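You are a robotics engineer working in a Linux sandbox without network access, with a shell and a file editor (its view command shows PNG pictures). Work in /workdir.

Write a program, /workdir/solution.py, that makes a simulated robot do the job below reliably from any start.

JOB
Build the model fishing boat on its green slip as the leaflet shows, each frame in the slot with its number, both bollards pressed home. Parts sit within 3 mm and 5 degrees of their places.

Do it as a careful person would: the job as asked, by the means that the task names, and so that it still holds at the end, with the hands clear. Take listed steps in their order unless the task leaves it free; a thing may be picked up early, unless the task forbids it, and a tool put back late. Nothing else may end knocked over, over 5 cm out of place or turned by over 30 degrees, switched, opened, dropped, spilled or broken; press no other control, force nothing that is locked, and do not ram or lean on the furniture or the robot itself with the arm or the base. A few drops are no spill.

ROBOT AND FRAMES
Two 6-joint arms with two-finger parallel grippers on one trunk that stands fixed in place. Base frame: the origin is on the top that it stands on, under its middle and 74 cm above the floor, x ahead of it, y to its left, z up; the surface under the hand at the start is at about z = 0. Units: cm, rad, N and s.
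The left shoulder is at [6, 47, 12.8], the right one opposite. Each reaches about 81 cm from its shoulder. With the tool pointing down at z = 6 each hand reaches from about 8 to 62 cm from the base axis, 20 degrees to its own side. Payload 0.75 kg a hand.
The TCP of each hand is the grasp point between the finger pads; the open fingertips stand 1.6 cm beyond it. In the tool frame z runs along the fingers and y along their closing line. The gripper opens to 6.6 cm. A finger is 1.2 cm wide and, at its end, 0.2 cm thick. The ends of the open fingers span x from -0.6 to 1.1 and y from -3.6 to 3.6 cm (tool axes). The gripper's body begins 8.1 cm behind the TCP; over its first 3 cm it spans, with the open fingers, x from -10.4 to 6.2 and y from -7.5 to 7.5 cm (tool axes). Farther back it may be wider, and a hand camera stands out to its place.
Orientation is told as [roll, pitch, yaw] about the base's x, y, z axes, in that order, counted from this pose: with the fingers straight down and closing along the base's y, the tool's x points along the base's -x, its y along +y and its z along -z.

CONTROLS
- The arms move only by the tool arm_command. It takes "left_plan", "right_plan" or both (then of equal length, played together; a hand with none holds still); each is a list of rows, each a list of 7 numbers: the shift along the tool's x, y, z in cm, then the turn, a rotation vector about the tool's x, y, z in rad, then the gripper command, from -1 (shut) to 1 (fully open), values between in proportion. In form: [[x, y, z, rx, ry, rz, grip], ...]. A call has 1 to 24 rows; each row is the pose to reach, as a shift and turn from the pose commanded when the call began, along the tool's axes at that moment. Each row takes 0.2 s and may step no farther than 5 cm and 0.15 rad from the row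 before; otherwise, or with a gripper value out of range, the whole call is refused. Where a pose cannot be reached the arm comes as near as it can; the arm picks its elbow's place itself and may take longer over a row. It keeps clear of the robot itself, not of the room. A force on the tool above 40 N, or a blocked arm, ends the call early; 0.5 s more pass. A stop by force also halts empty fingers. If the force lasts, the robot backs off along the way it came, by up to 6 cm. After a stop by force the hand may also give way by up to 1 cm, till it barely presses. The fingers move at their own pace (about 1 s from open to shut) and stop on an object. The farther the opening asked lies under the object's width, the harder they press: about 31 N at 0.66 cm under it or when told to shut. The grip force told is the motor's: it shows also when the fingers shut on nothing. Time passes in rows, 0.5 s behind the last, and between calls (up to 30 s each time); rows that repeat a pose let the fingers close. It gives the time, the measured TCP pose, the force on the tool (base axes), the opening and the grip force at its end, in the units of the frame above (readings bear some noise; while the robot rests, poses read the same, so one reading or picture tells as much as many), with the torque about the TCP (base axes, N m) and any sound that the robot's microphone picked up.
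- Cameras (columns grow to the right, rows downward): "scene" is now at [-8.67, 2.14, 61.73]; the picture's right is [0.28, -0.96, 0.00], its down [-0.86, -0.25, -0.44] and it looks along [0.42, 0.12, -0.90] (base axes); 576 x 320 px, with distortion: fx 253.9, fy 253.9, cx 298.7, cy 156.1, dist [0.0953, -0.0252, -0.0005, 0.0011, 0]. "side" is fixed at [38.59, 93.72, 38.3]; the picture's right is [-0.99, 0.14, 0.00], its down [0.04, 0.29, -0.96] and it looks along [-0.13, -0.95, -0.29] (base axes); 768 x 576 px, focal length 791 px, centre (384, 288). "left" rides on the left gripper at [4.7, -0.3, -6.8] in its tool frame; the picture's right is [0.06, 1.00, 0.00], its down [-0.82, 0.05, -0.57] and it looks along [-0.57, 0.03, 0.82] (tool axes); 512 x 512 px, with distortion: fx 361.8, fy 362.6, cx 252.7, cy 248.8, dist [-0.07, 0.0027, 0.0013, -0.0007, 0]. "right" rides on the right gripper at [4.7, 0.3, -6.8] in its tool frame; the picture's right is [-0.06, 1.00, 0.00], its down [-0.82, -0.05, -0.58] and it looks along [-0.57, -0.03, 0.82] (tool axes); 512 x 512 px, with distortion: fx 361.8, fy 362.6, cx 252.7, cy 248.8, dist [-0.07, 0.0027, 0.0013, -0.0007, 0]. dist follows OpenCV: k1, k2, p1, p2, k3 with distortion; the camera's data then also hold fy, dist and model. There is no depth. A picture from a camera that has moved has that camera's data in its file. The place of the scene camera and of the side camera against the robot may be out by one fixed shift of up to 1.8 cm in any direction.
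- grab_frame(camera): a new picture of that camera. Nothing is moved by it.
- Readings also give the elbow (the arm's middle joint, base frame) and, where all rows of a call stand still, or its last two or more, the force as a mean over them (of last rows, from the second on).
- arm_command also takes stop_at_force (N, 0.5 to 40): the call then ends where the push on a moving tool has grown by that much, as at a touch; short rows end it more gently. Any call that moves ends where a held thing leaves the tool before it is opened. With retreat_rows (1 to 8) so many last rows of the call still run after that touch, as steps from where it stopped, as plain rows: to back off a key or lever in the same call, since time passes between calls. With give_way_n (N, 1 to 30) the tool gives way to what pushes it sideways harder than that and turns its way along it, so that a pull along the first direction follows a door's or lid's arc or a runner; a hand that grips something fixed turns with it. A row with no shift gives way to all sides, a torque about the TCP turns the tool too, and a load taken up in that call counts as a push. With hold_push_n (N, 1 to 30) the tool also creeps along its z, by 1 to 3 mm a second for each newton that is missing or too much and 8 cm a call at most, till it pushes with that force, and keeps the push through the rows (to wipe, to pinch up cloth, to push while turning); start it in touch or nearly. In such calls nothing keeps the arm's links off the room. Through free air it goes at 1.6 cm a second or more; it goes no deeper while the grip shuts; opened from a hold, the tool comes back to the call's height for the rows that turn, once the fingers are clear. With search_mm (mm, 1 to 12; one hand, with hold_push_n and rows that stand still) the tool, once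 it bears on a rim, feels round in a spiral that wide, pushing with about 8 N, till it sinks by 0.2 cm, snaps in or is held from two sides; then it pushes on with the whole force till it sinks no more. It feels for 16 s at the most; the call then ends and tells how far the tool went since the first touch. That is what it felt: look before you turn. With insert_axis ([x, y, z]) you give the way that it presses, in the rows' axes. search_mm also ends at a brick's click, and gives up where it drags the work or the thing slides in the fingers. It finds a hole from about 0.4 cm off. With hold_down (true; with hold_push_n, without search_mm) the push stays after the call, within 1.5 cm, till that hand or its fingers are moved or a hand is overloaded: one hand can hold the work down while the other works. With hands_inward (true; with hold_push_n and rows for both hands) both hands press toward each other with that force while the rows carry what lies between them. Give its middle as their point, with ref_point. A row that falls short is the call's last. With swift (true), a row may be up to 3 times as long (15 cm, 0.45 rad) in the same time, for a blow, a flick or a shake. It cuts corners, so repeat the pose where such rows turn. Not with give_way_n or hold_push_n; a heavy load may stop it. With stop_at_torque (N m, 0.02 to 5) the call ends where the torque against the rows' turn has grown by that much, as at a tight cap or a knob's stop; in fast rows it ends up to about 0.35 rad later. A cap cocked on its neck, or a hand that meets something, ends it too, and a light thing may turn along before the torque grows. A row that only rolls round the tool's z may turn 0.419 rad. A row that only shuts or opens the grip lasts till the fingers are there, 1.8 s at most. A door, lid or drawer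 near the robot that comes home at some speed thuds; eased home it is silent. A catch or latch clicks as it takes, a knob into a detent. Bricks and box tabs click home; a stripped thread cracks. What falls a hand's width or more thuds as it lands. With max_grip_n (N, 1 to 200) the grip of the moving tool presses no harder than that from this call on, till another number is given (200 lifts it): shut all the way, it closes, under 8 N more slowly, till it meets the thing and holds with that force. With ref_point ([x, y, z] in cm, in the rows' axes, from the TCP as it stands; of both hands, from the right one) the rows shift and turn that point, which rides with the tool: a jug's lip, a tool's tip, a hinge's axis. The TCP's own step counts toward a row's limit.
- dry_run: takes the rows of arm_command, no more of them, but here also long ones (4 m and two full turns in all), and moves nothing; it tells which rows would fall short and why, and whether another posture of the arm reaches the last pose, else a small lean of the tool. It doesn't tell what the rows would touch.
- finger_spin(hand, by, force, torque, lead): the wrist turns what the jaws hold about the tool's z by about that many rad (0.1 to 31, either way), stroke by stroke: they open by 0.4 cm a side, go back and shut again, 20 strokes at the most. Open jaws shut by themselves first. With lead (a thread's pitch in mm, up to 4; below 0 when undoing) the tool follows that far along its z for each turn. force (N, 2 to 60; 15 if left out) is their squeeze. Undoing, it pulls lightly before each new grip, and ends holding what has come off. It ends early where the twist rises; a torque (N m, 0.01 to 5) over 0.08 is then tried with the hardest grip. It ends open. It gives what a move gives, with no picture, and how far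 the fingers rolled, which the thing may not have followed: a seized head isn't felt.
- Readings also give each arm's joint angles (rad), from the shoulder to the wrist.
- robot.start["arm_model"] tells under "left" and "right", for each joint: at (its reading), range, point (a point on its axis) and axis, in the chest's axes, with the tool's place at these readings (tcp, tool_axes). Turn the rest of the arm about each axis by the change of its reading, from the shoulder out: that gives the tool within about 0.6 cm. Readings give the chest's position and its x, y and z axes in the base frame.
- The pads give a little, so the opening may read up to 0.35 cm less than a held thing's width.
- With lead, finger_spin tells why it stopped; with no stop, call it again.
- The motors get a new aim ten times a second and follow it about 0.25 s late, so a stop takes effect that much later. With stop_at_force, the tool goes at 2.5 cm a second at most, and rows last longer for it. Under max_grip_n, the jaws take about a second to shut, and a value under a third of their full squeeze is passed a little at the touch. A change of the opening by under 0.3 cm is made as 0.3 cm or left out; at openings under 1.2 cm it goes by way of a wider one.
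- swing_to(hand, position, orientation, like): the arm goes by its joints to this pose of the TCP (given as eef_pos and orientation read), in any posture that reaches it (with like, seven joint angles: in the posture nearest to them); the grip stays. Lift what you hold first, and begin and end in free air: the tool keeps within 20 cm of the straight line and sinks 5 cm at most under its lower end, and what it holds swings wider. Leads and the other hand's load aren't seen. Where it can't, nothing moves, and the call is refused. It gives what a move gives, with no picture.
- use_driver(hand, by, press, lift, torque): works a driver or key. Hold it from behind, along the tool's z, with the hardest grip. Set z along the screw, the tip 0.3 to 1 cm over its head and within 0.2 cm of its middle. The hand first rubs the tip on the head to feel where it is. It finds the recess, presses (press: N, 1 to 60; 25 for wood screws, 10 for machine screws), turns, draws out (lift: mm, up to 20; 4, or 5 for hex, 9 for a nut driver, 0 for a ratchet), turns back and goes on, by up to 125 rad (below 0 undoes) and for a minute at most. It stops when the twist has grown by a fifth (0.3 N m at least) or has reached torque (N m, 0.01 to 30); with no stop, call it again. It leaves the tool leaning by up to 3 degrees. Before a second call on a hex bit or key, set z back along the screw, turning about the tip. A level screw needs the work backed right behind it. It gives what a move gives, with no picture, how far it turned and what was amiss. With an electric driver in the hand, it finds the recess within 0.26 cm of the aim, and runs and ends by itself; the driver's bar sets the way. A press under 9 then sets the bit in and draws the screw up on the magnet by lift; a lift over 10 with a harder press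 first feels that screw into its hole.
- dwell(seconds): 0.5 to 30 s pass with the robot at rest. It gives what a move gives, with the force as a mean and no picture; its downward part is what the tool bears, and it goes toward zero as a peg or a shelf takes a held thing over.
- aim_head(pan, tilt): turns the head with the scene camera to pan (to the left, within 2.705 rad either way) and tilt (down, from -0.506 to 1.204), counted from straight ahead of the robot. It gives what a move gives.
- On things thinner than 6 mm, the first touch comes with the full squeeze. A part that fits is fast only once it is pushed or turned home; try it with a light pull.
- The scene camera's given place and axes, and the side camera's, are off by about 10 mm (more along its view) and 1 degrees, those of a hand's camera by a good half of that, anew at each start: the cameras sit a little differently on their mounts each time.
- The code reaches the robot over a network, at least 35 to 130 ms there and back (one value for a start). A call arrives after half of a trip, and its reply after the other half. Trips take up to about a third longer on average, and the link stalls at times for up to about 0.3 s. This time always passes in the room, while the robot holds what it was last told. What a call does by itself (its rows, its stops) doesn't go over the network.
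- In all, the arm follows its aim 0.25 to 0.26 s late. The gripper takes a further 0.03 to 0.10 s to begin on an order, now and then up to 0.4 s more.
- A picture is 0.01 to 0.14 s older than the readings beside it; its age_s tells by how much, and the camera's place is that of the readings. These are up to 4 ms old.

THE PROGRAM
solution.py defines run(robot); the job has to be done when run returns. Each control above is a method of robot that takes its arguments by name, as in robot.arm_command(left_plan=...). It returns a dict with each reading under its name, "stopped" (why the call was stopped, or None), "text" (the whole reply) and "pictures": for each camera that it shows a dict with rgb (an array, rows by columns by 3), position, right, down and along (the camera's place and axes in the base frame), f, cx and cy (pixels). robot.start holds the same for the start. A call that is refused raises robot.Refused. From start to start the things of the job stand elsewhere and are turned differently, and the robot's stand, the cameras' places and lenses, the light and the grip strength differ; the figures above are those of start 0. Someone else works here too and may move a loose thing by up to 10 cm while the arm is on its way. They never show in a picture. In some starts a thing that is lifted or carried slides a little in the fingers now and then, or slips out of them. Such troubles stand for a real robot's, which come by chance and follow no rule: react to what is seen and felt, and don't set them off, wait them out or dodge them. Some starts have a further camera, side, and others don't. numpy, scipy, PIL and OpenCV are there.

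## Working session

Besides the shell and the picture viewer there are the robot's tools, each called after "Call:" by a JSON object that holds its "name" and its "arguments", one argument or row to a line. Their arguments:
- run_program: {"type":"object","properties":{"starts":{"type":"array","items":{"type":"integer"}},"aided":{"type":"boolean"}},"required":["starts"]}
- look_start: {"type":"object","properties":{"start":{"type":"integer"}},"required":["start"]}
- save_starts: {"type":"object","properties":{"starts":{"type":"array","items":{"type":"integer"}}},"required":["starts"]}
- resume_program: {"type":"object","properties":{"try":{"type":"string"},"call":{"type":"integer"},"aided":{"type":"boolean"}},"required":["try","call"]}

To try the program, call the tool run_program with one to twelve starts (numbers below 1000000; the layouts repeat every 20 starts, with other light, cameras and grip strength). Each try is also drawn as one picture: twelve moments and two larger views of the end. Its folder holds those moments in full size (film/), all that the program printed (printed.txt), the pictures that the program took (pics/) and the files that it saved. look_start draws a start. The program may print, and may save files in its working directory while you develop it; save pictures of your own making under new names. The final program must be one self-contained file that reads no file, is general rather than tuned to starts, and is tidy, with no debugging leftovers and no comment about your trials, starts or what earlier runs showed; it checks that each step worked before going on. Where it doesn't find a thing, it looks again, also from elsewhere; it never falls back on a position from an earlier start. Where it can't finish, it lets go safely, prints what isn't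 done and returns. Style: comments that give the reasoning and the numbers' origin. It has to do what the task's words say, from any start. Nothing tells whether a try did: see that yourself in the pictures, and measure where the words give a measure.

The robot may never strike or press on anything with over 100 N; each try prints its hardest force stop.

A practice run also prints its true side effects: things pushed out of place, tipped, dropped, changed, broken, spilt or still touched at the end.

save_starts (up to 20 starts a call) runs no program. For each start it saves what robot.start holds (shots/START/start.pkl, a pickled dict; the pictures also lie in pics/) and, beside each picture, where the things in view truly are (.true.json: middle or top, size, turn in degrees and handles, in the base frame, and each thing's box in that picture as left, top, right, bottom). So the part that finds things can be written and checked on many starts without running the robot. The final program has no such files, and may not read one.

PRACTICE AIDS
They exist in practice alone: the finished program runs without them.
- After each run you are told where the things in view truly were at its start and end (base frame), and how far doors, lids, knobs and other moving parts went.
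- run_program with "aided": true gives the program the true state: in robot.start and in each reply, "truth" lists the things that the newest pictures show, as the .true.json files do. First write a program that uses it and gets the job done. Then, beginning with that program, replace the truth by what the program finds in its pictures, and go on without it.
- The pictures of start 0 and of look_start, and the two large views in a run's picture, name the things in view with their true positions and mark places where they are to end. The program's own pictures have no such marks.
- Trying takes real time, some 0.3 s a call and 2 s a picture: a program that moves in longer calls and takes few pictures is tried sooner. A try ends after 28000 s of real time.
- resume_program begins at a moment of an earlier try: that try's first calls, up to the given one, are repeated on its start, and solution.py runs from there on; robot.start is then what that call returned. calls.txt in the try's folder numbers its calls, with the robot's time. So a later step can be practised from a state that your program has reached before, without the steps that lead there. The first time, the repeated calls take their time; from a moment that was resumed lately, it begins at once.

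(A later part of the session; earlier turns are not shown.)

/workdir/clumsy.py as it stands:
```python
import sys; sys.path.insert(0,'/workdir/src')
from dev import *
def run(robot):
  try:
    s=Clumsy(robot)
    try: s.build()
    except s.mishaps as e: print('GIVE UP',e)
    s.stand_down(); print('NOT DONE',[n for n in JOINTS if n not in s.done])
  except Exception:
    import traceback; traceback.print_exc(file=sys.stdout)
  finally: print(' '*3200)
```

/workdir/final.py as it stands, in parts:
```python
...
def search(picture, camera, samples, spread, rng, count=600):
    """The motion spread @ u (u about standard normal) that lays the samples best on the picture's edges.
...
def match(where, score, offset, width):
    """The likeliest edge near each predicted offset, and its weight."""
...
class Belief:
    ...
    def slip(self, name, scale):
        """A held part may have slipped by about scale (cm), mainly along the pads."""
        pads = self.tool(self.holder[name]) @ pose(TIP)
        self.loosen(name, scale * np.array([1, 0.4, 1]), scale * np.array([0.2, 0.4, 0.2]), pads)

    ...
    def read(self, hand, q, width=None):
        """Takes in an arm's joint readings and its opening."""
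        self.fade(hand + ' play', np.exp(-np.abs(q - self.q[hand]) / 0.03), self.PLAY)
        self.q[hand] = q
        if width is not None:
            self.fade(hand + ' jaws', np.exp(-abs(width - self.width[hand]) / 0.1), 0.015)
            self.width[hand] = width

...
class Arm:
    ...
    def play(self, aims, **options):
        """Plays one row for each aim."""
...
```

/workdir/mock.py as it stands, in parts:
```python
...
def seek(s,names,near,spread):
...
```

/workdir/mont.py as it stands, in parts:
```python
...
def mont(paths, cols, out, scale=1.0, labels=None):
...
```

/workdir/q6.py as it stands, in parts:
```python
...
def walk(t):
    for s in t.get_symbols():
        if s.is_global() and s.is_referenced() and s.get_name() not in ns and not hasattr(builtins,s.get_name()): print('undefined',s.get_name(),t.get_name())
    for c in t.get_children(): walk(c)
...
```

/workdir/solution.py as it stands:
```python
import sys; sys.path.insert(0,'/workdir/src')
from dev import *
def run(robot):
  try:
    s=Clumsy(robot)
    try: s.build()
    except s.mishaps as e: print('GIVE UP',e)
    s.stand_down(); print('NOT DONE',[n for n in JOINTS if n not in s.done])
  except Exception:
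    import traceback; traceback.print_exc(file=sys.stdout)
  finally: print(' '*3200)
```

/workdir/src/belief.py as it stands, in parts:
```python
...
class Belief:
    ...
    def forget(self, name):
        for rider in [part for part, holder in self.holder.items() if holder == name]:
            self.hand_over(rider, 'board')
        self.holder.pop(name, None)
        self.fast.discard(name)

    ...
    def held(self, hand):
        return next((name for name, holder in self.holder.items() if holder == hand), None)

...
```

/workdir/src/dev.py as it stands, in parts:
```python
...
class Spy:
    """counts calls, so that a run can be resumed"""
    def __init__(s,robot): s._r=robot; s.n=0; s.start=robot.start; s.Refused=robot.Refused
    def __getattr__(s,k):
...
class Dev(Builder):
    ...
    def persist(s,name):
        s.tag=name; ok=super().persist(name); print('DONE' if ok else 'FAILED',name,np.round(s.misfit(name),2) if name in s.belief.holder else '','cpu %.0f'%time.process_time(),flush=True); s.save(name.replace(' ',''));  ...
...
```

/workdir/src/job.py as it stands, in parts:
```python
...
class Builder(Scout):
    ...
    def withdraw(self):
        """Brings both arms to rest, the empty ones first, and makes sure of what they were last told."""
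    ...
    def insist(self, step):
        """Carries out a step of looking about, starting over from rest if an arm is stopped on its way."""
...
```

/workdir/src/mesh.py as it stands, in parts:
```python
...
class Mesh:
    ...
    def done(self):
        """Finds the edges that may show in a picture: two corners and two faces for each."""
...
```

```bash
cd /workdir && find runs -name solution.py | xargs wc -l | tail -40; for d in runs/*; do echo -n "$d:$(find $d -type f | wc -l) "; done
```

```text
   11 runs/032_start100/solution.py
   11 runs/033_start108/solution.py
   11 runs/032_start102/solution.py
   11 runs/033_start107/solution.py
   10 runs/017_start0/solution.py
   11 runs/029_start101/solution.py
   11 runs/029_start118/solution.py
   63 runs/030_start101/solution.py
   10 runs/017_start18/solution.py
   11 runs/029_start103/solution.py
   11 runs/032_start101/solution.py
   11 runs/033_start105/solution.py
   11 runs/033_start102/solution.py
   11 runs/029_start119/solution.py
   10 runs/017_start4/solution.py
   11 runs/033_start104/solution.py
   11 runs/029_start102/solution.py
   11 runs/032_start103/solution.py
   10 runs/017_start2/solution.py
   10 runs/017_start19/solution.py
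   10 runs/017_start11/solution.py
   10 runs/017_start13/solution.py
   11 runs/033_start100/solution.py
   11 runs/033_start103/solution.py
   10 runs/017_start1/solution.py
   32 runs/031_start101/solution.py
   10 runs/017_start8/solution.py
   11 runs/033_start110/solution.py
   10 runs/017_start3/solution.py
   11 runs/029_start100/solution.py
   11 runs/033_start109/solution.py
   11 runs/033_start106/solution.py
  415 total
runs/002_start0:0 runs/003_start5:0 runs/004_start5:0 runs/005_start26:0 runs/005_start5:0 runs/006_start26:0 runs/006_start5:0 runs/007_start5:0 runs/008_start5:0 runs/009_start5:0 runs/010_start5:0 runs/011_start5:0 runs/012_start5:0 runs/013_start5:0 runs/014_start5:0 runs/015_start5:0 runs/016_start5:0 runs/017_start0:4 runs/017_start1:5 runs/017_start11:4 runs/017_start13:5 runs/017_start18:4 runs/017_start19:5 runs/017_start2:4 runs/017_start3:5 runs/017_start4:5 runs/017_start8:5 runs/018_start5:0 runs/019_start5:0 runs/020_start5:0 runs/021_start5:0 runs/022_start5:0 runs/023_start5:0 runs/024_start5:0 runs/025_start5:0 runs/026_start5:0 runs/027_start5:0 runs/028_start5:0 runs/029_start100:343 runs/029_start101:867 runs/029_start102:899 runs/029_start103:102 runs/029_start118:841 runs/029_start119:1034 runs/030_start101:140 runs/031_start101:21 runs/032_start100:36 runs/032_start101:707 runs/032_start102:32 runs/032_start103:38 runs/033_start100:874 runs/033_start102:236 runs/033_start103:247 runs/033_start104:284 runs/033_start105:741 runs/033_start106:849 runs/033_start107:949 runs/033_start108:762 runs/033_start109:803 runs/033_start110:673 runs/034_start100:0 runs/037_start100:0 runs/037_start102:0 runs/037_start104:0 runs/037_start107:0 runs/037_start111:0 runs/037_start112:0 runs/037_start113:0 runs/037_start114:0 runs/037_start115:0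 runs/037_start116:0 runs/037_start117:0 runs/038_start121:0 runs/038_start122:0 runs/038_start123:0 runs/038_start125:0 runs/038_start126:0 runs/038_start128:0 runs/038_start129:0 runs/038_start130:0 runs/038_start132:0 runs/038_start135:0 runs/038_start138:0 runs/038_start139:0 runs/039_start140:0 runs/039_start142:0 runs/039_start143:0 runs/039_start144:0 runs/039_start147:0 runs/039_start148:0 runs/039_start151:0 runs/039_start152:0 runs/039_start153:0 runs/039_start154:0 runs/039_start156:0 runs/039_start157:0 runs/040_start147:0 runs/040_start157:0 
```

```bash
cd /workdir && cp solution.py clumsy.py && for f in src/{kin,mesh,kit,sight,belief,find,room,arm,grasp,scout,job}.py; do echo "--- $f"; grep -n "^import\|^from" $f; done; sed -n 1,45p src/kin.py; grep -n "debug" src/*.py | grep -v "^src/dev" | cut -c1-110; grep -n "def retrieve\|def hunt\|def awry\|self.stand_down()" src/*.py; cat ed.py mont.py lg.py pr.py ov.py
```

```text
--- src/kin.py
1:import numpy as np
2:from scipy.spatial.transform import Rotation as Rot
--- src/mesh.py
1:from functools import lru_cache
2:import numpy as np
3:from kin import *
--- src/kit.py
1:from mesh import *
--- src/sight.py
1:import cv2
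2:from mesh import *
--- src/belief.py
1:import copy
2:from scipy.linalg import block_diag
3:from sight import *
4:from kit import *
--- src/find.py
1:from belief import *
--- src/room.py
1:from scipy.spatial import cKDTree
2:from find import *
--- src/arm.py
1:from room import *
--- src/grasp.py
1:from scipy.spatial.distance import cdist
2:from arm import *
--- src/scout.py
1:from grasp import *
--- src/job.py
1:from contextlib import suppress
2:from scout import *
import numpy as np
from scipy.spatial.transform import Rotation as Rot

debug = print

# ---- Geometry ----

EX, EY, EZ = np.eye(3)


def unit(v):
    v = np.asarray(v, float)
    return v / np.linalg.norm(v)


def skew(v):
    return np.array([[0, -v[2], v[1]], [v[2], 0, -v[0]], [-v[1], v[0], 0]])


def rot(w):
    angle = np.linalg.norm(w)
    if angle < 1e-12:
        return np.eye(3)
    K = skew(w) / angle
    return np.eye(3) + np.sin(angle) * K + (1 - np.cos(angle)) * K @ K


def rotvec(T):
    return Rot.from_matrix(T[..., :3, :3]).as_rotvec()


def pose(p=(0, 0, 0), R=None):
    T = np.eye(4)
    T[:3, 3] = p
    if R is not None:
        T[:3, :3] = R
    return T


def inv(T):
    return np.linalg.inv(T)


def apply(T, P):
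    """A point or many points, moved by one pose or by each of many."""
src/arm.py:63:                debug('STOP', self.aim.round(2), q.round(2), [l for l in self.reply.get('text', 
src/arm.py:162:        debug('      feel', self.reply['stopped'])
src/find.py:212:                debug('     ', name, 'edge %.2f/%d merit %.2f' % (share, count, merit), T[2, :
src/job.py:137:        debug('plan', name, hand, totals[hand][k].round(2), 'put', put[hand][k].round(2), apply
src/job.py:170:        debug('at grasp', fmt(difference(b.pose(name) @ G, b.tool(hand))))
src/job.py:174:        debug('width', b.width[hand], arm.reply[hand + '_finger_force'])
src/job.py:192:        debug('in hand', fmt(difference(G, inv(b.value[name]))))
src/job.py:221:                debug('pass', name, cost[k].round(2))
src/job.py:268:        debug('lay', name, place[:3, 3].round(1), place[2, :3].round(2), (cost[best] + onward).
src/job.py:312:            debug('  sway %.2f' % (10 * self.sway(name, b)))
src/job.py:332:            debug('      off', (d * 10).round(1).tolist(), arm.reply[hand + '_contact_force'], 
src/job.py:351:            debug('      sink', round(depth, 2))
src/job.py:417:        debug('seated', name, fmt(difference(self.seat(name) @ turn, b.pose(name))), b.doubt(na
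src/job.py:458:            debug('      press', force, 'tip', ((apply(b.tool(hand), TIP) - top) * 10).round(1)
src/job.py:468:        debug('      pressed', fmt(difference(self.seat(name), b.pose(name))))
src/job.py:576:                debug(*whence(trouble))
src/job.py:587:                debug(*whence(trouble))
src/job.py:606:        debug('review', doubtful, {name: np.round(self.misfit(name), 2).tolist() for name in pl
src/kin.py:4:debug = print
src/scout.py:90:            debug('   picture dropped')
src/scout.py:235:                debug('      rival', round(merit, 2), np.round(support.get(name, 0), 2), roun
src/scout.py:238:            debug('found', name, round(max(scores), 2), b.middle(name).round(1), b.pose(name)
src/scout.py:241:        debug('refuted', name, point.round(1))
src/scout.py:295:        debug('not found', missing)
src/find.py:42:def awry(name):
src/job.py:535:    def retrieve(self, name):
src/job.py:578:        self.stand_down()
src/scout.py:297:    def hunt(self, name, near):
def sub(path, old, new, n=1):
    s=open(path).read(); assert s.count(old)>=1, (path, old[:60]); assert n==0 or s.count(old)==n, (path, old[:60], s.count(old)); open(path,'w').write(s.replace(old,new))
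def cut(path, start, end, new):
    """replaces from start up to (not including) end"""
    s=open(path).read(); assert s.count(start)==1,(path,start,s.count(start)); a=s.index(start); b=s.index(end,a+len(start)) if end else len(s); open(path,'w').write(s[:a]+new+s[b:])
import cv2, numpy as np, sys
def mont(paths, cols, out, scale=1.0, labels=None):
    ims=[cv2.imread(p) if isinstance(p,str) else p for p in paths]
    ims=[cv2.resize(i,None,fx=scale,fy=scale,interpolation=cv2.INTER_CUBIC if scale>1 else cv2.INTER_AREA) for i in ims]
    h=max(i.shape[0] for i in ims); w=max(i.shape[1] for i in ims)
    rows=(len(ims)+cols-1)//cols
    M=np.zeros((rows*h,cols*w,3),np.uint8)
    for k,i in enumerate(ims):
        M[k//cols*h:k//cols*h+i.shape[0],k%cols*w:k%cols*w+i.shape[1]]=i
        if labels: cv2.putText(M,str(labels[k]),(k%cols*w+4,k//cols*h+16),0,0.5,(0,255,255),1)
    cv2.imwrite(out,M)
import sys,glob,re
for r in sorted(glob.glob(f'runs/{int(sys.argv[1]):03d}_start'+(sys.argv[2] if len(sys.argv)>2 else '*'))):
    print('==',r); out=[]
    for l in open(r+'/printed.txt'):
        l=l.rstrip()
        if not l.strip() or l[0]==' ' and 'picture dropped' not in l or re.match('width|at grasp|in hand|plan|seated|found|CHECK|RECOVER',l): continue
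        m=re.match(r'DONE (.*) \[ ?([\d.]+) +([\d.]+) *\] cpu (\d+)',l)
        out.append(f'{m[1]}✓{m[4]}' if m else '\n   '+l[:230]+'\n')
    print(' '.join(out).replace('\n \n','\n'))
import sys,glob,re
r=glob.glob(f'runs/{int(sys.argv[1]):03d}_start{sys.argv[2]}')[0]; L=open(r+'/printed.txt').read().split('\n')
a=next(i for i,l in enumerate(L) if re.search(sys.argv[3],l)); n=int(sys.argv[4]); skip=int(sys.argv[5]) if len(sys.argv)>5 else 0
for l in L[max(a+skip,0):a+skip+n]:
    if not re.match(r'(left|right)_',l): print(re.sub(r' +',' ',l.replace(' mm ','|').replace(' deg','').replace('finger ','f').replace('frame ','F').replace('stringer ','S'))[:170])
import sys,glob
from mont import mont
r=glob.glob(f'runs/{int(sys.argv[1]):03d}_start'+(sys.argv[5] if len(sys.argv)>5 else '*'))[0]; idx=eval(sys.argv[2])
import os
mont([p for p in (f'{r}/o/{i:03d}.jpg' for i in idx) if os.path.exists(p)],int(sys.argv[3]) if len(sys.argv)>3 else 3,'v/a.png',float(sys.argv[4]) if len(sys.argv)>4 else .6)
```

```bash
cd /workdir && rm -rf runs/029_* runs/030_* runs/031_* runs/032_* runs/033_* && du -sh . && cat > build.py <<'E'
"""Joins src/*.py into final.py, without the development output."""
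import ast,re
ORDER='kin mesh kit sight belief find room arm grasp scout job'.split()
HEAD='''"""Builds the model fishing boat on its slip.

The arms' readings are off by several degrees, while the joints of the kit leave about 0.3 mm of play. So the program
knows the shape of every part, and fits those shapes to the edges in the hand cameras' pictures; one filter learns
from that where the parts lie and how the arms err. Each part is then taken by one hand and lowered into its seat
under the eye of the other, and is checked there before the next one is begun.

Units are cm, rad and N. A pose is a 4 x 4 matrix."""
import copy
from contextlib import suppress
from functools import lru_cache

import cv2
import numpy as np
from scipy.linalg import block_diag
from scipy.spatial import cKDTree
from scipy.spatial.distance import cdist
from scipy.spatial.transform import Rotation as Rot
'''
out=[HEAD]
for m in ORDER:
    text=open(f'src/{m}.py').read(); lines=text.split('\n'); drop=set(); tree=ast.parse(text)
    for n in tree.body:
        if isinstance(n,(ast.Import,ast.ImportFrom)) or isinstance(n,ast.FunctionDef) and n.name in('whence','fmt') \
           or isinstance(n,ast.Assign) and getattr(n.targets[0],'id','')=='debug':
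            drop|=set(range(n.lineno-1,n.end_lineno))
    for n in ast.walk(tree):
        if isinstance(n,ast.Expr) and isinstance(n.value,ast.Call) and getattr(n.value.func,'id','')=='debug':
            drop|=set(range(n.lineno-1,n.end_lineno))
    body='\n'.join(l for k,l in enumerate(lines) if k not in drop).strip('\n')
    out.append('\n'+re.sub(r'\n{4,}','\n\n\n',body)+'\n')
text='\n'.join(out); compile(text,'final.py','exec'); open('final.py','w').write(text)
assert not re.search(r'\b(debug|fmt|whence|open)\(',text)
print(text.count('\n'),'lines; too long:',[k+1 for k,l in enumerate(text.split('\n')) if len(l)>120])
# undefined or unused global names
import builtins
t=ast.parse(text); stored={n.id for n in ast.walk(t) if isinstance(n,ast.Name) and not isinstance(n.ctx,ast.Load)}
stored|={n.name for n in ast.walk(t) if isinstance(n,(ast.FunctionDef,ast.ClassDef,ast.ExceptHandler))}|{n.arg for n in ast.walk(t) if isinstance(n,ast.arg)}
stored|={(a.asname or a.name) for n in ast.walk(t) if isinstance(n,(ast.Import,ast.ImportFrom)) for a in n.names}
loaded={n.id for n in ast.walk(t) if isinstance(n,ast.Name) and isinstance(n.ctx,ast.Load)}; attrs={n.attr for n in ast.walk(t) if isinstance(n,ast.Attribute)}
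print('undefined',loaded-stored-set(dir(builtins)),'unused',stored-loaded-attrs-{None,'_','run','__init__'})
E
cat > pm.py <<'E'
"""pm.py RUN START lo hi cols scale [step]: montage of a run's pictures by call number"""
import sys,glob,os,re
from mont import mont
run,st,lo,hi,cols,scale=sys.argv[1:7]; step=int(sys.argv[7]) if len(sys.argv)>7 else 1
fs=sorted((int(re.match(r'\d+',os.path.basename(f)).group()),f) for f in glob.glob(f'runs/{run}_start{st}/pics/*.png'))
fs=[(n,f) for n,f in fs if int(lo)<=n<=int(hi)][::step]
print([n for n,f in fs]); mont([f for n,f in fs],int(cols),'v/a.png',float(scale),[os.path.basename(f)[:-4] for n,f in fs])
E
python build.py && cp final.py solution.py && python -c "import solution" && grep -n -B3 -A1 "^# ----" solution.py | head -80; tail -22 src/dev.py | cut -c1-150; cp src/*.py src_039/
```

```text
250M	.
2652 lines; too long: []
undefined set() unused set()
18-from scipy.spatial.transform import Rotation as Rot
19-
20-
21:# ---- Geometry ----
22-
--
87-    return A
88-
89-
90:# ---- The arms' kinematics ----
91-# Lengths and joint ranges are those of robot.start["arm_model"]. The upper arm is cranked by CRANK rad.
--
163-    return q + J.T @ np.linalg.solve(J @ J.T + (0.01 / 0.0005) ** 2 * np.eye(3), reply[hand + '_eef_pos'] - place)
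164-
165-
166:# ---- Shapes ----
167-
--
319-    return list(half) + [(-a, b) for a, b in half[::-1]]
320-
321-
322:# ---- The kit ----
323-# All sizes were measured by fitting these shapes to hand-camera pictures of the kit (to about 0.02 cm).
--
492-    return places
493-
494-
495:# ---- Comparing shapes with pictures ----
496-# Colours are compared by their logarithms, so that a step across an edge is the same in any light.
--
728-    return where[rows, k], best * best / (fit.sum(1) + 1e-6)
729-
730-
731:# ---- What the robot believes ----
732-
--
1081-        return support
1082-
1083-
1084:# ---- Finding parts that may lie anywhere ----
1085-
--
1297-        return found
1298-
1299-
1300:# ---- Keeping clear ----
1301-# The things in the room are clouds of points, the moving arm and its load are balls.
--
1445-        return None
1446-
1447-
1448:# ---- Moving the arms ----
1449-
--
1617-        self.play([self.aim] * 2)
1618-
1619-
1620:# ---- Where the parts go, and how they can be held ----
1621-
--
1738-    return np.where(apart > least, 1 / apart.clip(least) + 2 * (takers[:, :3, 2] @ giver[:3, 2]).clip(0), np.inf)
1739-
1740-
1741:# ---- Looking about ----
1742-
--
2033-            self.seek([name], near, 9, ways, views)
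2034-
2035-
2036:# ---- The job ----
2037-
        print('      pitch',fmt(difference(a.belief.pose('keel'),t.pose('keel'))),np.round(sup.get('boat',0),2),a.robot.n)
Arm.push=push
class Show(Dev):
    def best_seat(s,hand,name):
        if name not in s.__dict__.setdefault('shown',[]): s.shown.append(name); show(s,name,VIEWS[kind(name)])
        return super().best_seat(hand,name)
class Clumsy(Dev):
    """practice only: lets each part go once, soon after the lift, to exercise the search for dropped parts"""
    DROP=None
    def take(s,hand,name,G,width):
        b=s.belief; loose=b.holder[name] not in HANDS
        super().take(hand,name,G,width)
        gone=s.__dict__.setdefault('gone',[])
        if loose and name not in gone and (s.DROP is None or name in s.DROP):
            gone.append(name); a=s.arms[hand]; rng=b.rng
            for _ in range(20):
                d=np.r_[rng.uniform(-2.5,2.5,2),rng.uniform(-1,2.5)]; T=pose(d)@b.tool(hand)
                if s.room(hand).clearance(b.solve(hand,T[None]),b.width[hand],s.load(hand))[0]>.3 and slack(b.solve(hand,T))>.05: break
            else: T=b.tool(hand)
            a.slide(T,0.8); print('LET GO',name,b.middle(name).round(1))
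            a.jaws(min(b.width[hand]+1.5,WIDEST)); a.slide(pose(2*EZ)@b.tool(hand)); a.jaws(0); a.play([a.aim]*4)
            raise Trouble('let go for practice')
```

```bash
cd /workdir && cat >> src/dev.py <<'E'
    def hunt(s,name,near):
        for ways,views in ((resting,2),(awry,2)): s.seek([name],near,9,ways,views)
    def recover(s,name):
        n=s.__dict__.setdefault('tries',{}); n[name]=n.get(name,0)+1
        if n[name]>4: s.withdraw(); s.belief.held('left') or s.belief.held('right') or s.belief.forget(name); return
        return super().recover(name)
    def build(s):
        for step in (s.find_board,s.calibrate,s.survey): s.insist(step)
        for name in JOINTS:
            if name=='deck' and len(s.done)<9: return
            if s.persist(name): s.done.append(name)
            elif name in ('keel','deck','wheelhouse'): return
E
cp clumsy.py solution.py
```

```text
(no output)
```

Call:
{"name": "run_program", "arguments": {
  "starts": [147,157],
  "aided": true
}}

```text
start 147: the program ran to its end; ended at 1922 s after 826 calls; force stops 0; side effects: none; picture: runs/041_start147/film.png
truly, at the start (base frame, cm): boat keel middle [51.3, -5.1, 5.4], turned -90.0 degrees; red dot frame middle [30.7, 28.5, 3.5], turned 0.0 degrees; orange dot frame middle [46.3, 28.5, 3.5], turned 0.0 degrees; yellow dot frame middle [35.9, 28.5, 3.5], turned 0.0 degrees; green dot frame middle [51.5, 28.5, 3.5], turned 0.0 degrees; blue dot frame middle [41.1, 28.5, 3.5], turned 0.0 degrees; purple dot frame middle [25.5, 28.5, 3.5], turned 0.0 degrees; deck stringer middle [40.5, 15.8, 2.2], turned 0.0 degrees; deck stringer middle [40.5, 19.4, 2.2], turned 0.0 degrees; boat deck middle [41.7, -5.0, 2.7], turned -90.0 degrees;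 white wheelhouse middle [48.5, -29.5, 3.0], turned -90.0 degrees; wheelhouse roof middle [32.7, -46.5, 1.5], turned 99.0 degrees; hatch cover middle [49.1, -42.0, 2.0], turned 11.0 degrees; boat funnel middle [34.2, -34.3, 3.8], turned 48.0 degrees; tall mast middle [30.0, -27.5, 7.2], turned -90.0 degrees; short mast middle [30.0, -32.5, 5.4], turned -90.0 degrees
truly, at the end (base frame, cm): boat keel middle [28.0, -5.1, 7.6], turned -90.0 degrees; red dot frame middle [28.0, 6.0, 8.1], turned -91.0 degrees; orange dot frame middle [46.5, 27.4, 2.6], turned -124.0 degrees; yellow dot frame middle [28.0, -2.8, 8.1], turned -90.0 degrees; green dot frame middle [28.0, 1.6, 8.1], turned 90.0 degrees; blue dot frame middle [35.3, 24.4, 2.0], turned -118.0 degrees; purple dot frame middle [28.0, -16.0, 8.1], turned -90.0 degrees; deck stringer middle [25.4, -2.8, 10.3], turned 90.0 degrees; deck stringer middle [30.6, -2.7, 10.3], turned -90.0 degrees; boat deck middle [41.7, -5.0, 2.7], turned -90.0 degrees; white wheelhouse middle [48.5, -29.5, 3.0], turned -90.0 degrees; wheelhouse roof middle [32.7, -46.5, 1.5], turned 99.0 degrees; hatch cover middle [49.2, -42.2, 1.9], turned 7.0 degrees; boat funnel middle [34.2, -34.3, 3.8], turned 48.0 degrees; tall mast middle [30.0, -27.5, 7.2], turned -90.0 degrees; short mast middle [30.0, -32.5, 5.4], turned -90.0 degrees

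start 157: the program ran to its end; ended at 469 s after 109 calls; force stops 0; side effects: none; picture: runs/041_start157/film.png
truly, at the start (base frame, cm): boat keel middle [51.3, 4.9, 5.4], turned -90.0 degrees; red dot frame middle [30.7, 38.5, 3.5], turned 0.0 degrees; orange dot frame middle [46.3, 38.5, 3.5], turned 0.0 degrees; yellow dot frame middle [35.9, 38.5, 3.5], turned 0.0 degrees; green dot frame middle [51.5, 38.5, 3.5], turned 0.0 degrees; blue dot frame middle [41.1, 38.5, 3.5], turned 0.0 degrees; purple dot frame middle [25.5, 38.5, 3.5], turned 0.0 degrees; deck stringer middle [40.5, 25.8, 2.2], turned 0.0 degrees; deck stringer middle [40.5, 29.4, 2.2], turned 0.0 degrees; boat deck middle [41.7, 5.0, 2.7], turned -90.0 degrees; white wheelhouse middle [46.9, -36.6, 3.0], turned -164.0 degrees; wheelhouse roof middle [47.3, -27.1, 2.0], turned -166.0 degrees; hatch cover middle [39.5, -34.9, 1.5], turned -91.0 degrees; boat funnel middle [34.5, -22.4, 3.8], turned 104.0 degrees; tall mast middle [30.0, -17.5, 7.2], turned -90.0 degrees; short mast middle [30.0, -22.5, 5.4], turned -90.0 degrees
truly, at the end (base frame, cm): boat keel middle [49.4, 4.5, 5.4], turned -90.0 degrees; red dot frame middle [30.7, 38.5, 3.5], turned 0.0 degrees; orange dot frame middle [46.3, 38.5, 3.5], turned 0.0 degrees; yellow dot frame middle [35.9, 38.5, 3.5], turned 0.0 degrees; green dot frame middle [51.5, 38.5, 3.5], turned 0.0 degrees; blue dot frame middle [41.1, 38.5, 3.5], turned 0.0 degrees; purple dot frame middle [25.5, 38.5, 3.5], turned 0.0 degrees; deck stringer middle [40.5, 25.8, 2.2], turned 0.0 degrees; deck stringer middle [40.5, 29.4, 2.2], turned 0.0 degrees; boat deck middle [41.7, 5.0, 2.7], turned -90.0 degrees;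 white wheelhouse middle [46.9, -36.6, 3.0], turned -164.0 degrees; wheelhouse roof middle [47.3, -27.1, 2.0], turned -166.0 degrees; hatch cover middle [39.5, -34.9, 1.5], turned -91.0 degrees; boat funnel middle [34.5, -22.4, 3.8], turned 104.0 degrees; tall mast middle [30.0, -17.5, 7.2], turned -90.0 degrees; short mast middle [30.0, -22.5, 5.4], turned -90.0 degrees
```

```bash
cd /workdir; cp final.py solution.py; grep -v "^      off\|^      sink\|sway" runs/041_start157/printed.txt | sed -n '/BEGUN/,$p' | cut -c1-160 | head -90; python lg.py 41 147 | cut -c1-200
```

```text
BEGUN 40 [-27.8  -5.2]
CHECKPOINT found call 49
plan keel left 1.07 put 0.53 [0.  0.  3.9] [ 0.   -0.5  -0.87] [ 0.   -0.87  0.5 ]
  [21 l keel] jump 2.4 
  [22 l keel] jump 0.7 
at grasp [ 0.3 -0.4 -2.2] mm [ 0.1 -0.1 -0. ] deg
width 0.4 33.0
  [23 l keel] jump 0.3 keel:0.88/149
in hand [ 1.  -0.1 -1.8] mm [-0.3  0.2  0. ] deg
LET GO keel [21.6 -0.7  9.4]

keel: let go for practice
RECOVER keel
CHECKPOINT trouble1 call 67
The keel has left the fingers.
  [24 l keel] jump 0.6 boat:0.95/504
  [25 l keel] jump 1.2 boat:0.95/102
      keel edge 0.43/390 merit 0.34 [-0.9 -0.1  0.4] [23.2 -2.5  4.2]
      keel edge 0.47/468 merit 0.35 [ 0.9 -0.   0.4] [23.6  3.4  3.1]
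      keel edge 0.54/431 merit 0.42 [-1.   0.1  0.3] [23.5 -1.5  3.3]
      keel edge 0.49/455 merit 0.35 [ 0.9 -0.   0.4] [23.5  7.8  3.3]
      keel edge 0.48/445 merit 0.37 [-0.9 -0.1  0.4] [23.2  0.9  4.2]
      keel edge 0.47/478 merit 0.21 [0. 0. 1.] [25.6  0.1  5.5]
  [26 l keel] jump 1.2 board:0.24/117 keel:0.41/425
   picture dropped
refuted keel [23.3 -0.1  5.4]
  [27 l keel] jump 0.9 boat:0.92/229
      keel edge 0.42/109 merit 0.31 [-1.  0.  0.] [21.7  4.4  1.3]
      keel edge 0.26/131 merit 0.20 [1. 0. 0.] [21.7 -2.   1.2]
      keel edge 0.32/317 merit 0.25 [-1.  0.  0.] [24.1  0.1  0.9]
      keel edge 0.02/307 merit 0.02 [1. 0. 0.] [24.1 -0.8  1.2]
      keel edge 0.03/299 merit 0.03 [1. 0. 0.] [24.1  2.6  1.2]
  [28 l keel] jump 0.4 board:0.18/221 boat:0.97/89
   picture dropped
      keel edge 0.37/201 merit 0.29 [-1.  0.  0.] [24.2 -1.5  1.4]
      keel edge 0.12/235 merit 0.09 [-1.  0.  0.] [24.   6.5  1.2]
      keel edge 0.33/209 merit 0.24 [-1.  0.  0.] [24.   1.8  1.4]
      keel edge 0.35/202 merit 0.26 [1. 0. 0.] [24.2 -0.9  1.4]
      keel edge 0.35/217 merit 0.26 [1. 0. 0.] [24.3  0.3  1.4]
      keel edge 0.01/303 merit 0.01 [-1.   0.1 -0.1] [21.7  4.4  1.3]
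refuted keel [21.7  4.4  1.3]
  [29 l keel] jump 0.9 boat:1.00/274
      keel edge 0.02/363 merit 0.02 [-1.  0.  0.] [23.4  3.8  1.2]
      keel edge 0.02/302 merit 0.01 [1. 0. 0.] [23.4  4.8  1.2]
      keel edge 0.15/379 merit 0.10 [1. 0. 0.] [23.4  8.6  1.2]
      keel edge 0.06/343 merit 0.05 [-1.  0.  0.] [23.4 -5.4  1.2]
      keel edge 0.02/151 merit 0.01 [-1.  0.  0.] [22.   2.8  1.2]
not found ['keel']
  [30 l keel] jump 0.2 boat:1.00/190
      keel edge 0.24/404 merit 0.17 [-1.  -0.2  0. ] [22.5  0.9  4.5]
      keel edge 0.31/324 merit 0.24 [-0.9 -0.1  0.4] [23.5 -5.5  4.2]
      keel edge 0.46/414 merit 0.31 [ 0.9 -0.   0.4] [23.5  8.1  3.2]
      keel edge 0.38/514 merit 0.26 [1.  0.1 0.3] [23.5  8.1  3.3]
      keel edge 0.46/433 merit 0.35 [ 0.9 -0.   0.4] [23.7 -4.5  3.2]
  [31 l keel] jump 0.6 boat:0.78/94
      keel edge 0.37/317 merit 0.25 [-1.   0.1  0.3] [22.4  0.2  3.4]
      keel edge 0.45/474 merit 0.32 [-0.9 -0.1  0.4] [23.5 -6.7  4.1]
      keel edge 0.51/502 merit 0.36 [1.  0.1 0.3] [23.6 -0.2  3.4]
      keel edge 0.37/293 merit 0.27 [-1.  0.  0.] [23.6 -9.3  1.4]
      keel edge 0.32/314 merit 0.21 [-1.   0.1  0.3] [22.5 -1.6  3.1]
      keel edge 0.44/397 merit 0.31 [0.9 0.  0.5] [23.8 -4.4  3.2]
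  [32 l keel] jump 0.4 keel:0.48/540 boat:0.88/59
      rival 0.32 [  0.49 533.  ] 0.0 [23.8 -6.8  3.9] [-0.84 -0.01  0.55]
      rival 0.31 [  0.38 454.  ] 0.0 [24.  -4.3  3. ] [0.8  0.21 0.56]
refuted keel [23.7 -4.5  3.2]
  [33 l keel] jump 0.7 board:0.37/218
   picture dropped
      keel edge 0.34/529 merit 0.27 [-0.9 -0.1  0.4] [22.5  4.   4.2]
      keel edge 0.06/557 merit 0.04 [-0.9 -0.1  0.4] [22.1  7.7  4.2]
      keel edge 0.07/543 merit 0.05 [ 0.9 -0.   0.4] [22.7  7.7  3.1]
      keel edge 0.31/576 merit 0.23 [ 0.9 -0.   0.4] [23.   6.3  3.4]
      keel edge 0.33/466 merit 0.26 [1.  0.1 0.3] [23.1  0.4  3.1]
      keel edge 0.09/615 merit 0.07 [0.9 0.1 0.5] [23.5  8.1  3.2]
refuted keel [23.5  8.1  3.2]
  [34 l keel] jump 0.4 boat:1.00/246
      keel edge 0.54/413 merit 0.41 [ 0.9 -0.   0.4] [23.6 -1.   3.2]
      keel edge 0.48/427 merit 0.34 [ 0.9 -0.   0.4] [23.6  8.4  3.1]
      keel edge 0.52/408 merit 0.39 [-1.   0.1  0.3] [23.6 -1.   3.2]
      keel edge 0.48/421 merit 0.34 [ 0.9 -0.   0.4] [23.6 11.5  3.2]
      keel edge 0.55/414 merit 0.41 [-1.   0.1  0.3] [23.6 -2.3  3.1]
  [35 l keel] jump 0.6 boat:0.84/172
      keel edge 0.19/395 merit 0.13 [ 1.  -0.2 -0. ] [22.8 -6.5  4.6]
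      keel edge 0.18/341 merit 0.11 [-1.  -0.2  0. ] [22.8  1.1  4.5]
      keel edge 0.01/464 merit 0.01 [1. 0. 0.] [23.6  2.5  1.6]
      keel edge 0.45/491 merit 0.30 [ 0.9 -0.   0.4] [23.8 -3.2  3.2]
      keel edge 0.02/347 merit 0.01 [1. 0. 0.] [23.6 -7.5  1.2]
      keel edge 0.48/486 merit 0.31 [-0.9  0.1  0.5] [23.8 -2.   3.1]
  [36 l keel] jump 0.9 keel:0.33/450 boat:0.96/25
      rival 0.31 [  0.33 450.  ] 0.0 [23.9 -2.   3.1] [-0.83 -0.04  0.56]
      rival 0.3 [  0.35 446.  ] 0.0 [23.7 -3.2  3.2] [0.83 0.07 0.55]
== runs/041_start147

   BEGUN 49 [-28.   5.]
   LET GO keel [23.4  0.1  8.8]
   keel: let go for practice
   The keel has left the fingers.
 keel✓95 
   LET GO frame 1 [-4.  31.   6.7]
   frame 1: let go for practice
   The frame 1 has left the fingers.
   pass frame 1 4.27
 frame 1✓131 
   LET GO frame 2 [11.3 31.9  8.9]
   frame 2: let go for practice
   The frame 2 has left the fingers.
   refuted frame 2 [13.1 33.5  3.5]
   not found ['frame 2']
   refuted frame 2 [11.1 29.9  5. ]
   refuted frame 2 [11.3 29.1  3.5]
   not found ['frame 2']
   FAILED frame 2  cpu 360
   LET GO frame 3 [22.1 34.5  8.4]
   frame 3: let go for practice
   The frame 3 has left the fingers.
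   refuted frame 3 [23.5 33.5  3.5]
   not found ['frame 3']
   refuted frame 3 [20.5 34.7  3. ]
   not found ['frame 3']
   FAILED frame 3  cpu 510
   LET GO frame 4 [ 7.5 34.1  6.8]
   frame 4: let go for practice
   The frame 4 has left the fingers.
 frame 4✓547 
   frame 5: it is not where it was
   LET GO frame 5 [20.1 32.3  6. ]
   frame 5: let go for practice
   The frame 5 has left the fingers.
   pass frame 5 4.36
 frame 5✓585 
   LET GO frame 6 [ 0.4 36.1  8.1]
   frame 6: let go for practice
   The frame 6 has left the fingers.
   refuted frame 6 [ 2.7 33.5  3.5]
   not found ['frame 6']
   refuted frame 6 [ 1.1 39.5  5.6]
   not found ['frame 6']
 frame 6✓796 
   LET GO stringer 1 [13.6 18.9  4.5]
   stringer 1: let go for practice
   The stringer 1 has left the fingers.
   stringer 1: it has turned in the fingers
 stringer 1✓884 
   LET GO stringer 2 [12.1 24.6  5.9]
   stringer 2: let go for practice
   The stringer 2 has left the fingers.
 stringer 2✓919 
   NOT DONE ['frame 2', 'frame 3', 'deck', 'wheelhouse', 'hatch', 'funnel', 'roof', 'bollard 1', 'bollard 2', 'tall mast', 'short mast']
```

```bash
cd /workdir && python ov.py 41 "[24,25,26,27,28,29]" 3 0.5 157 && cp v/a.png v/b.png; grep -n "^  \[.* frame [236]\]\|^refuted\|^found\|LET GO\|not found" runs/041_start147/printed.txt | awk '{printf "%s | ", substr($0,index($0,":")+1,44)}' | sed 's/  */ /g; s/jump[^|]*|/|/g' | cut -c1-3000
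```

```text
found roof 1.53 [ 4.7 -41.5 1.5] [ 0.03 - | found hatch 1.67 [ 21.1 -37. 2. ] [ 0.3 | found funnel 1.01 [ 6.2 -29.3 3.8] [0. 0. | found bollard 1 1.13 [ -0.6 -27.6 1.5] [ 0 | found bollard 2 1.34 [ -8.5 -23.6 0.6] [ 0 | found wheelhouse 1.38 [ 20.5 -24.5 3. ] [0 | LET GO keel [23.4 0.1 8.8] | found keel 1.52 [23.3 -0. 5.4] [-0.01 0. | LET GO frame 1 [-4. 31. 6.7] | found frame 1 1.54 [-6.1 35.1 1. ] [-0.26 | [62 l frame 2] | [63 l frame 2] | [64 l frame 2] | LET GO frame 2 [11.3 31.9 8.9] | [65 r frame 2] | [66 l frame 2] | [67 l frame 2] | refuted frame 2 [13.1 33.5 3.5] | [68 l frame 2] | [69 l frame 2] | not found ['frame 2'] | [70 l frame 2] | [71 l frame 2] | refuted frame 2 [11.1 29.9 5. ] | [72 l frame 2] | [73 l frame 2] | refuted frame 2 [11.3 29.1 3.5] | [74 l frame 2] | not found ['frame 2'] | [75 l frame 3] | [76 l frame 3] | [77 l frame 3] | LET GO frame 3 [22.1 34.5 8.4] | [78 r frame 3] | [79 l frame 3] | refuted frame 3 [23.5 33.5 3.5] | [80 l frame 3] | [81 l frame 3] | not found ['frame 3'] | [82 l frame 3] | [83 l frame 3] | [84 l frame 3] | refuted frame 3 [20.5 34.7 3. ] | [85 l frame 3] | not found ['frame 3'] | LET GO frame 4 [ 7.5 34.1 6.8] | found frame 4 0.97 [ 7.5 34. 4.9] [-0. -0. | LET GO frame 5 [20.1 32.3 6. ] | found frame 5 1.04 [19.9 34.8 3. ] [-0.01 | [139 l frame 6] | [140 l frame 6] | [141 l frame 6] | LET GO frame 6 [ 0.4 36.1 8.1] | [142 r frame 6] | [143 l frame 6] | refuted frame 6 [ 2.7 33.5 3.5] | [144 l frame 6] | [145 l frame 6] | not found ['frame 6'] | [146 l frame 6] | [147 l frame 6] | refuted frame 6 [ 1.1 39.5 5.6] | [148 l frame 6] | [149 l frame 6] | [150 l frame 6] | found frame 6 1.32 [ 0.3 38.5 4. ] [0.8 0. | not found ['frame 6'] | [151 l frame 6] | [152 l frame 6] | [153 l frame 6] | [154 l frame 6] |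 [155 r frame 6] | [156 r frame 6] | [157 l frame 6] | [158 r frame 6] | [159 r frame 6] | [160 l frame 6] | [161 r frame 6] | [162 r frame 6] | [163 r frame 6] | [164 r frame 6] | [165 l frame 6] | LET GO stringer 1 [13.6 18.9 4.5] | found stringer 1 1.41 [13.6 19. 1.3] [-0.0 | LET GO stringer 2 [12.1 24.6 5.9] | found stringer 2 1.46 [12.1 25.4 1.7] [0.34 | 
```

View /workdir/v/b.png

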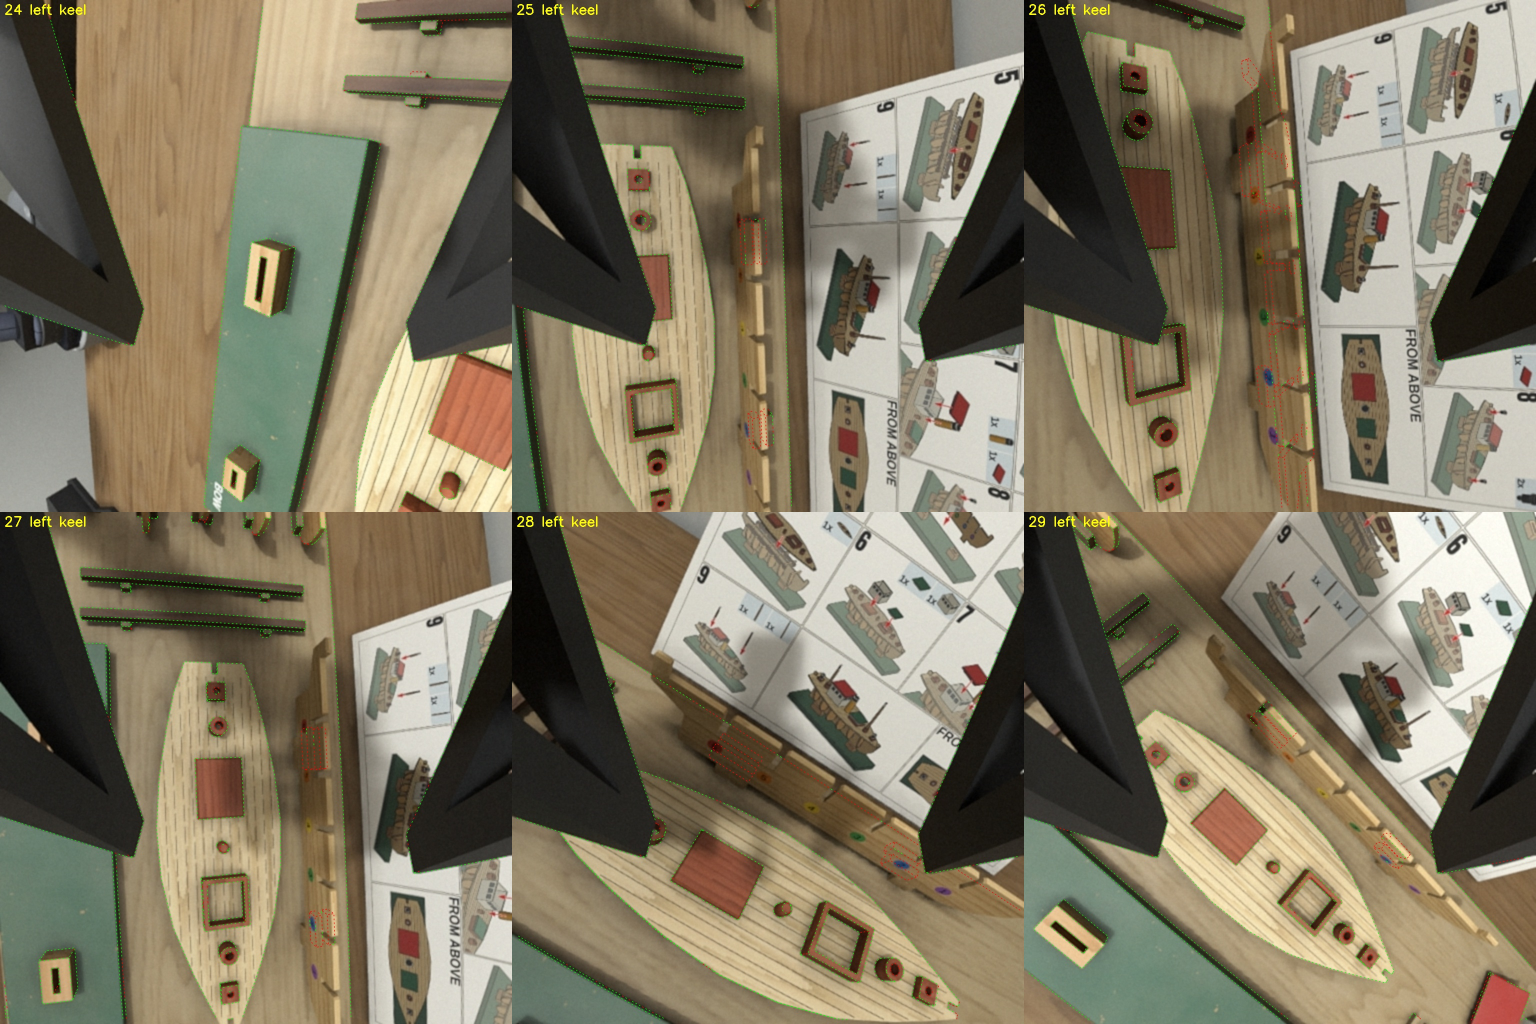

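```bash
cd /workdir && python ov.py 41 "[66,67,68,70,71,73,79,80,82,84,143,147]" 4 0.42 147; awk '/LET GO frame 2/{p=1} /FAILED frame 3/{p=0} p' runs/041_start147/printed.txt | grep -v "^      off\|^      sink\|sway" | cut -c1-110 | sed 's/  */ /g' | head -100
```

```text
LET GO frame 2 [11.3 31.9 8.9]

frame 2: let go for practice
RECOVER frame 2
CHECKPOINT trouble3 call 222
The frame 2 has left the fingers.
 [65 r frame 2] jump 0.4 boat:0.97/938
 [66 l frame 2] jump 0.6 
 frame 2 edge 0.15/150 merit 0.11 [ 0.3 1. -0. ] [13.1 30.3 2.4]
 frame 2 edge 0.15/61 merit 0.11 [ 0.6 0.7 -0.2] [12.3 29.7 4.4]
 frame 2 edge 0.52/29 merit 0.47 [0.7 0.7 0.2] [12.9 28.2 3.9]
 frame 2 edge 0.02/120 merit 0.01 [ 0.1 1. -0.2] [13.9 28.7 2.2]
 frame 2 edge 0.05/58 merit 0.04 [ 0.7 0.7 -0.1] [12.5 29.3 4.4]
 frame 2 edge 0.47/168 merit 0.33 [-0. -0. 1.] [16.7 33.7 4.6]
 [67 l frame 2] jump 0.4 frame 2:0.04/142 boat:0.85/88
 rival 0.47 [ 0.06 144. ] 0.0 [12.8 28.1 3.9] [0.74 0.6 0.32]
 rival 0.33 [ 0.31 62. ] 0.0 [17.5 33.7 4.5] [-0.01 0.07 1. ]
refuted frame 2 [13.1 33.5 3.5]
 [68 l frame 2] jump 0.6 boat:0.91/304
 frame 2 edge 0.04/16 merit 0.03 [0. 1. 0.] [13. 28.4 1.2]
 frame 2 edge 0.07/17 merit 0.05 [0. 1. 0.] [13.8 30.8 1.2]
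 frame 2 edge 0.01/14 merit 0.01 [0. 1. 0.] [13.8 32.2 1.2]
 [69 l frame 2] jump 0.5 boat:0.82/420
 frame 2 edge 0.00/13 merit 0.00 [0. 1. 0.] [12.6 29.5 1.2]
 frame 2 edge 0.01/26 merit 0.00 [0. 1. 0.] [13.6 32.3 1.2]
 frame 2 edge 0.05/55 merit 0.04 [0. 1. 0.] [24.2 6.7 1.2]
not found ['frame 2']
 [70 l frame 2] jump 0.3 boat:0.91/369
 frame 2 edge 0.66/63 merit 0.55 [ 0.4 0. -0.9] [11.1 29.9 5. ]
 frame 2 edge 0.65/62 merit 0.55 [0. 0. 1.] [11.3 29.1 3.5]
 frame 2 edge 0.52/71 merit 0.44 [ 0.4 0. -0.9] [11.1 28.5 5. ]
 frame 2 edge 0.54/56 merit 0.42 [0. 0. 1.] [11.4 30.5 3.5]
 frame 2 edge 0.80/56 merit 0.21 [ 0.4 0. -0.9] [ 5.1 10.9 5.1]
 [71 l frame 2] jump 1.0 boat:0.84/43
 frame 2 edge 0.33/130 merit 0.19 [0. 0. 1.] [12.1 30.5 3.7]
 frame 2 edge 0.07/110 merit 0.04 [0. 0. 1.] [11.1 32.6 3.5]
 frame 2 edge 0.01/127 merit 0.01 [0.1 0.6 0.8] [12.7 27.4 3.2]
 frame 2 edge 0.10/113 merit 0.06 [0. 0. 1.] [12.9 29.4 3.5]
 frame 2 edge 0.04/119 merit 0.03 [ 0.7 -0.6 -0.4] [13.7 29.4 5.1]
 frame 2 edge 0.04/157 merit 0.03 [ 0.4 0. -0.9] [11.1 29.9 5. ]
refuted frame 2 [11.1 29.9 5. ]
 [72 l frame 2] jump 0.6 boat:0.95/65
 frame 2 edge 0.34/124 merit 0.26 [0. 0. 1.] [11.2 30.4 3.3]
 frame 2 edge 0.40/137 merit 0.31 [ 0.4 0. -0.9] [11.1 30.8 5.1]
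 frame 2 edge 0.05/136 merit 0.04 [0. 0. 1.] [12.1 31.9 3.5]
 frame 2 edge 0.02/130 merit 0.02 [0. 0. 1.] [12.1 33.3 3.5]
 frame 2 edge 0.33/143 merit 0.25 [ 0.4 0. -0.9] [11.2 31.4 5. ]
 frame 2 edge 0.43/115 merit 0.34 [-0. -0. 1.] [11.2 29.1 3.3]
 [73 l frame 2] jump 0.8 frame 2:0.12/146 boat:0.61/157
 rival 0.34 [ 0.11 148. ] 0.0 [11.2 29.1 3.3] [0.26 0. 0.97]
 rival 0.31 [ 0.04 200. ] 0.0 [11.1 30.9 5.1] [ 0.37 0.11 -0.92]
 rival 0.26 [ 0.07 150. ] 0.0 [11.3 30.4 3.2] [ 0.27 -0.04 0.96]
refuted frame 2 [11.3 29.1 3.5]
 [74 l frame 2] jump 0.8 boat:0.86/199
 frame 2 edge 0.01/124 merit 0.00 [0. 0. 1.] [-0.7 20.5 3.5]
 frame 2 edge 0.36/21 merit 0.24 [ 0.7 0.7 -0.1] [11.1 29.6 4.4]
 frame 2 edge 0.14/75 merit 0.09 [0. 0. 1.] [12.3 30.1 3.5]
 frame 2 edge 0.57/35 merit 0.41 [ 0.7 -0.7 0.3] [11.8 29.1 3.5]
 frame 2 edge 0.44/42 merit 0.31 [ 0.8 -0.6 0.1] [11.7 29.7 3.9]
not found ['frame 2']
FAILED frame 2 cpu 360
CHECKPOINT frame2 call 252
plan frame 3 left 1.13 put 0.67 [1.4 0. 3.8] [-0.5 0. -0.87] [-0.87 0. 0.5 ]
 [75 l frame 3] jump 0.3 
 [76 l frame 3] jump 0.2 
at grasp [ 0.1 -0.5 -0.3] mm [-0. 0.1 -0.2] deg
width 0.42 33.3
 [77 l frame 3] jump 0.3 frame 3:0.71/58
in hand [ 0.5 -0. 1. ] mm [-0.1 -0.5 -0. ] deg
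LET GO frame 3 [22.1 34.5 8.4]

frame 3: let go for practice
RECOVER frame 3
CHECKPOINT trouble4 call 268
The frame 3 has left the fingers.
 [78 r frame 3] jump 0.5 boat:0.98/832
 [79 l frame 3] jump 1.2 
 frame 3 edge 0.01/164 merit 0.00 [ 0.4 0. -0.9] [19.2 41.2 5.3]
 frame 3 edge 0.03/158 merit 0.01 [0. 0. 1.] [21.4 33.4 3.5]
 frame 3 edge 0.01/218 merit 0.00 [ 0.4 0. -0.9] [17.8 40.4 5.3]
 frame 3 edge 0.00/225 merit 0.00 [ 0.4 0. -0.9] [22.2 43. 4.4]
 frame 3 edge 0.01/177 merit 0.01 [0. 0. 1.] [21.6 36. 3.5]
 frame 3 edge 0.00/206 merit 0.00 [-0. -0. 1.] [23.5 33.5 3.5]
refuted frame 3 [23.5 33.5 3.5]
 [80 l frame 3] jump 1.3 
 frame 3 edge 0.33/16 merit 0.26 [0. 1. 0.] [21.1 34.8 1.1]
 frame 3 edge 0.07/36 merit 0.04 [0. 1. 0.] [23.9 32.7 1.2]
 [81 l frame 3] jump 0.5 boat:0.20/5
 frame 3 edge 0.21/19 merit 0.17 [0. 1. 0.] [21.4 35.7 1.2]
 frame 3 edge 0.03/37 merit 0.02 [0. 1. 0.] [23.2 32.9 1.2]
 frame 3 edge 0.10/21 merit 0.06 [0. 1. 0.] [21.6 30.9 1.2]
not found ['frame 3']
 [82 l frame 3] jump 0.8 boat:0.65/43
 frame 3 edge 0.50/60 merit 0.43 [ 0.2 -0.7 -0.7] [20.6 34.7 3.9]
 frame 3 edge 0.57/28 merit 0.28 [ 0.7 0.7 -0.1] [11.7 29.9 5. ]
 frame 3 edge 0.50/70 merit 0.43 [ 0.3 -0.7 -0.6] [20.7 34.6 4.3]
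 frame 3 edge 0.37/58 merit 0.32 [ 0. -0.6 -0.8] [20.7 34.7 3.3]
 frame 3 edge 0.56/45 merit 0.47 [ 0.1 -0.8 -0.6] [20.5 34.7 3. ]
 [83 l frame 3] jump 0.5 
 frame 3 edge 0.45/94 merit 0.37 [ 0. 0.9 -0.3] [20.7 34.9 1.5]
```

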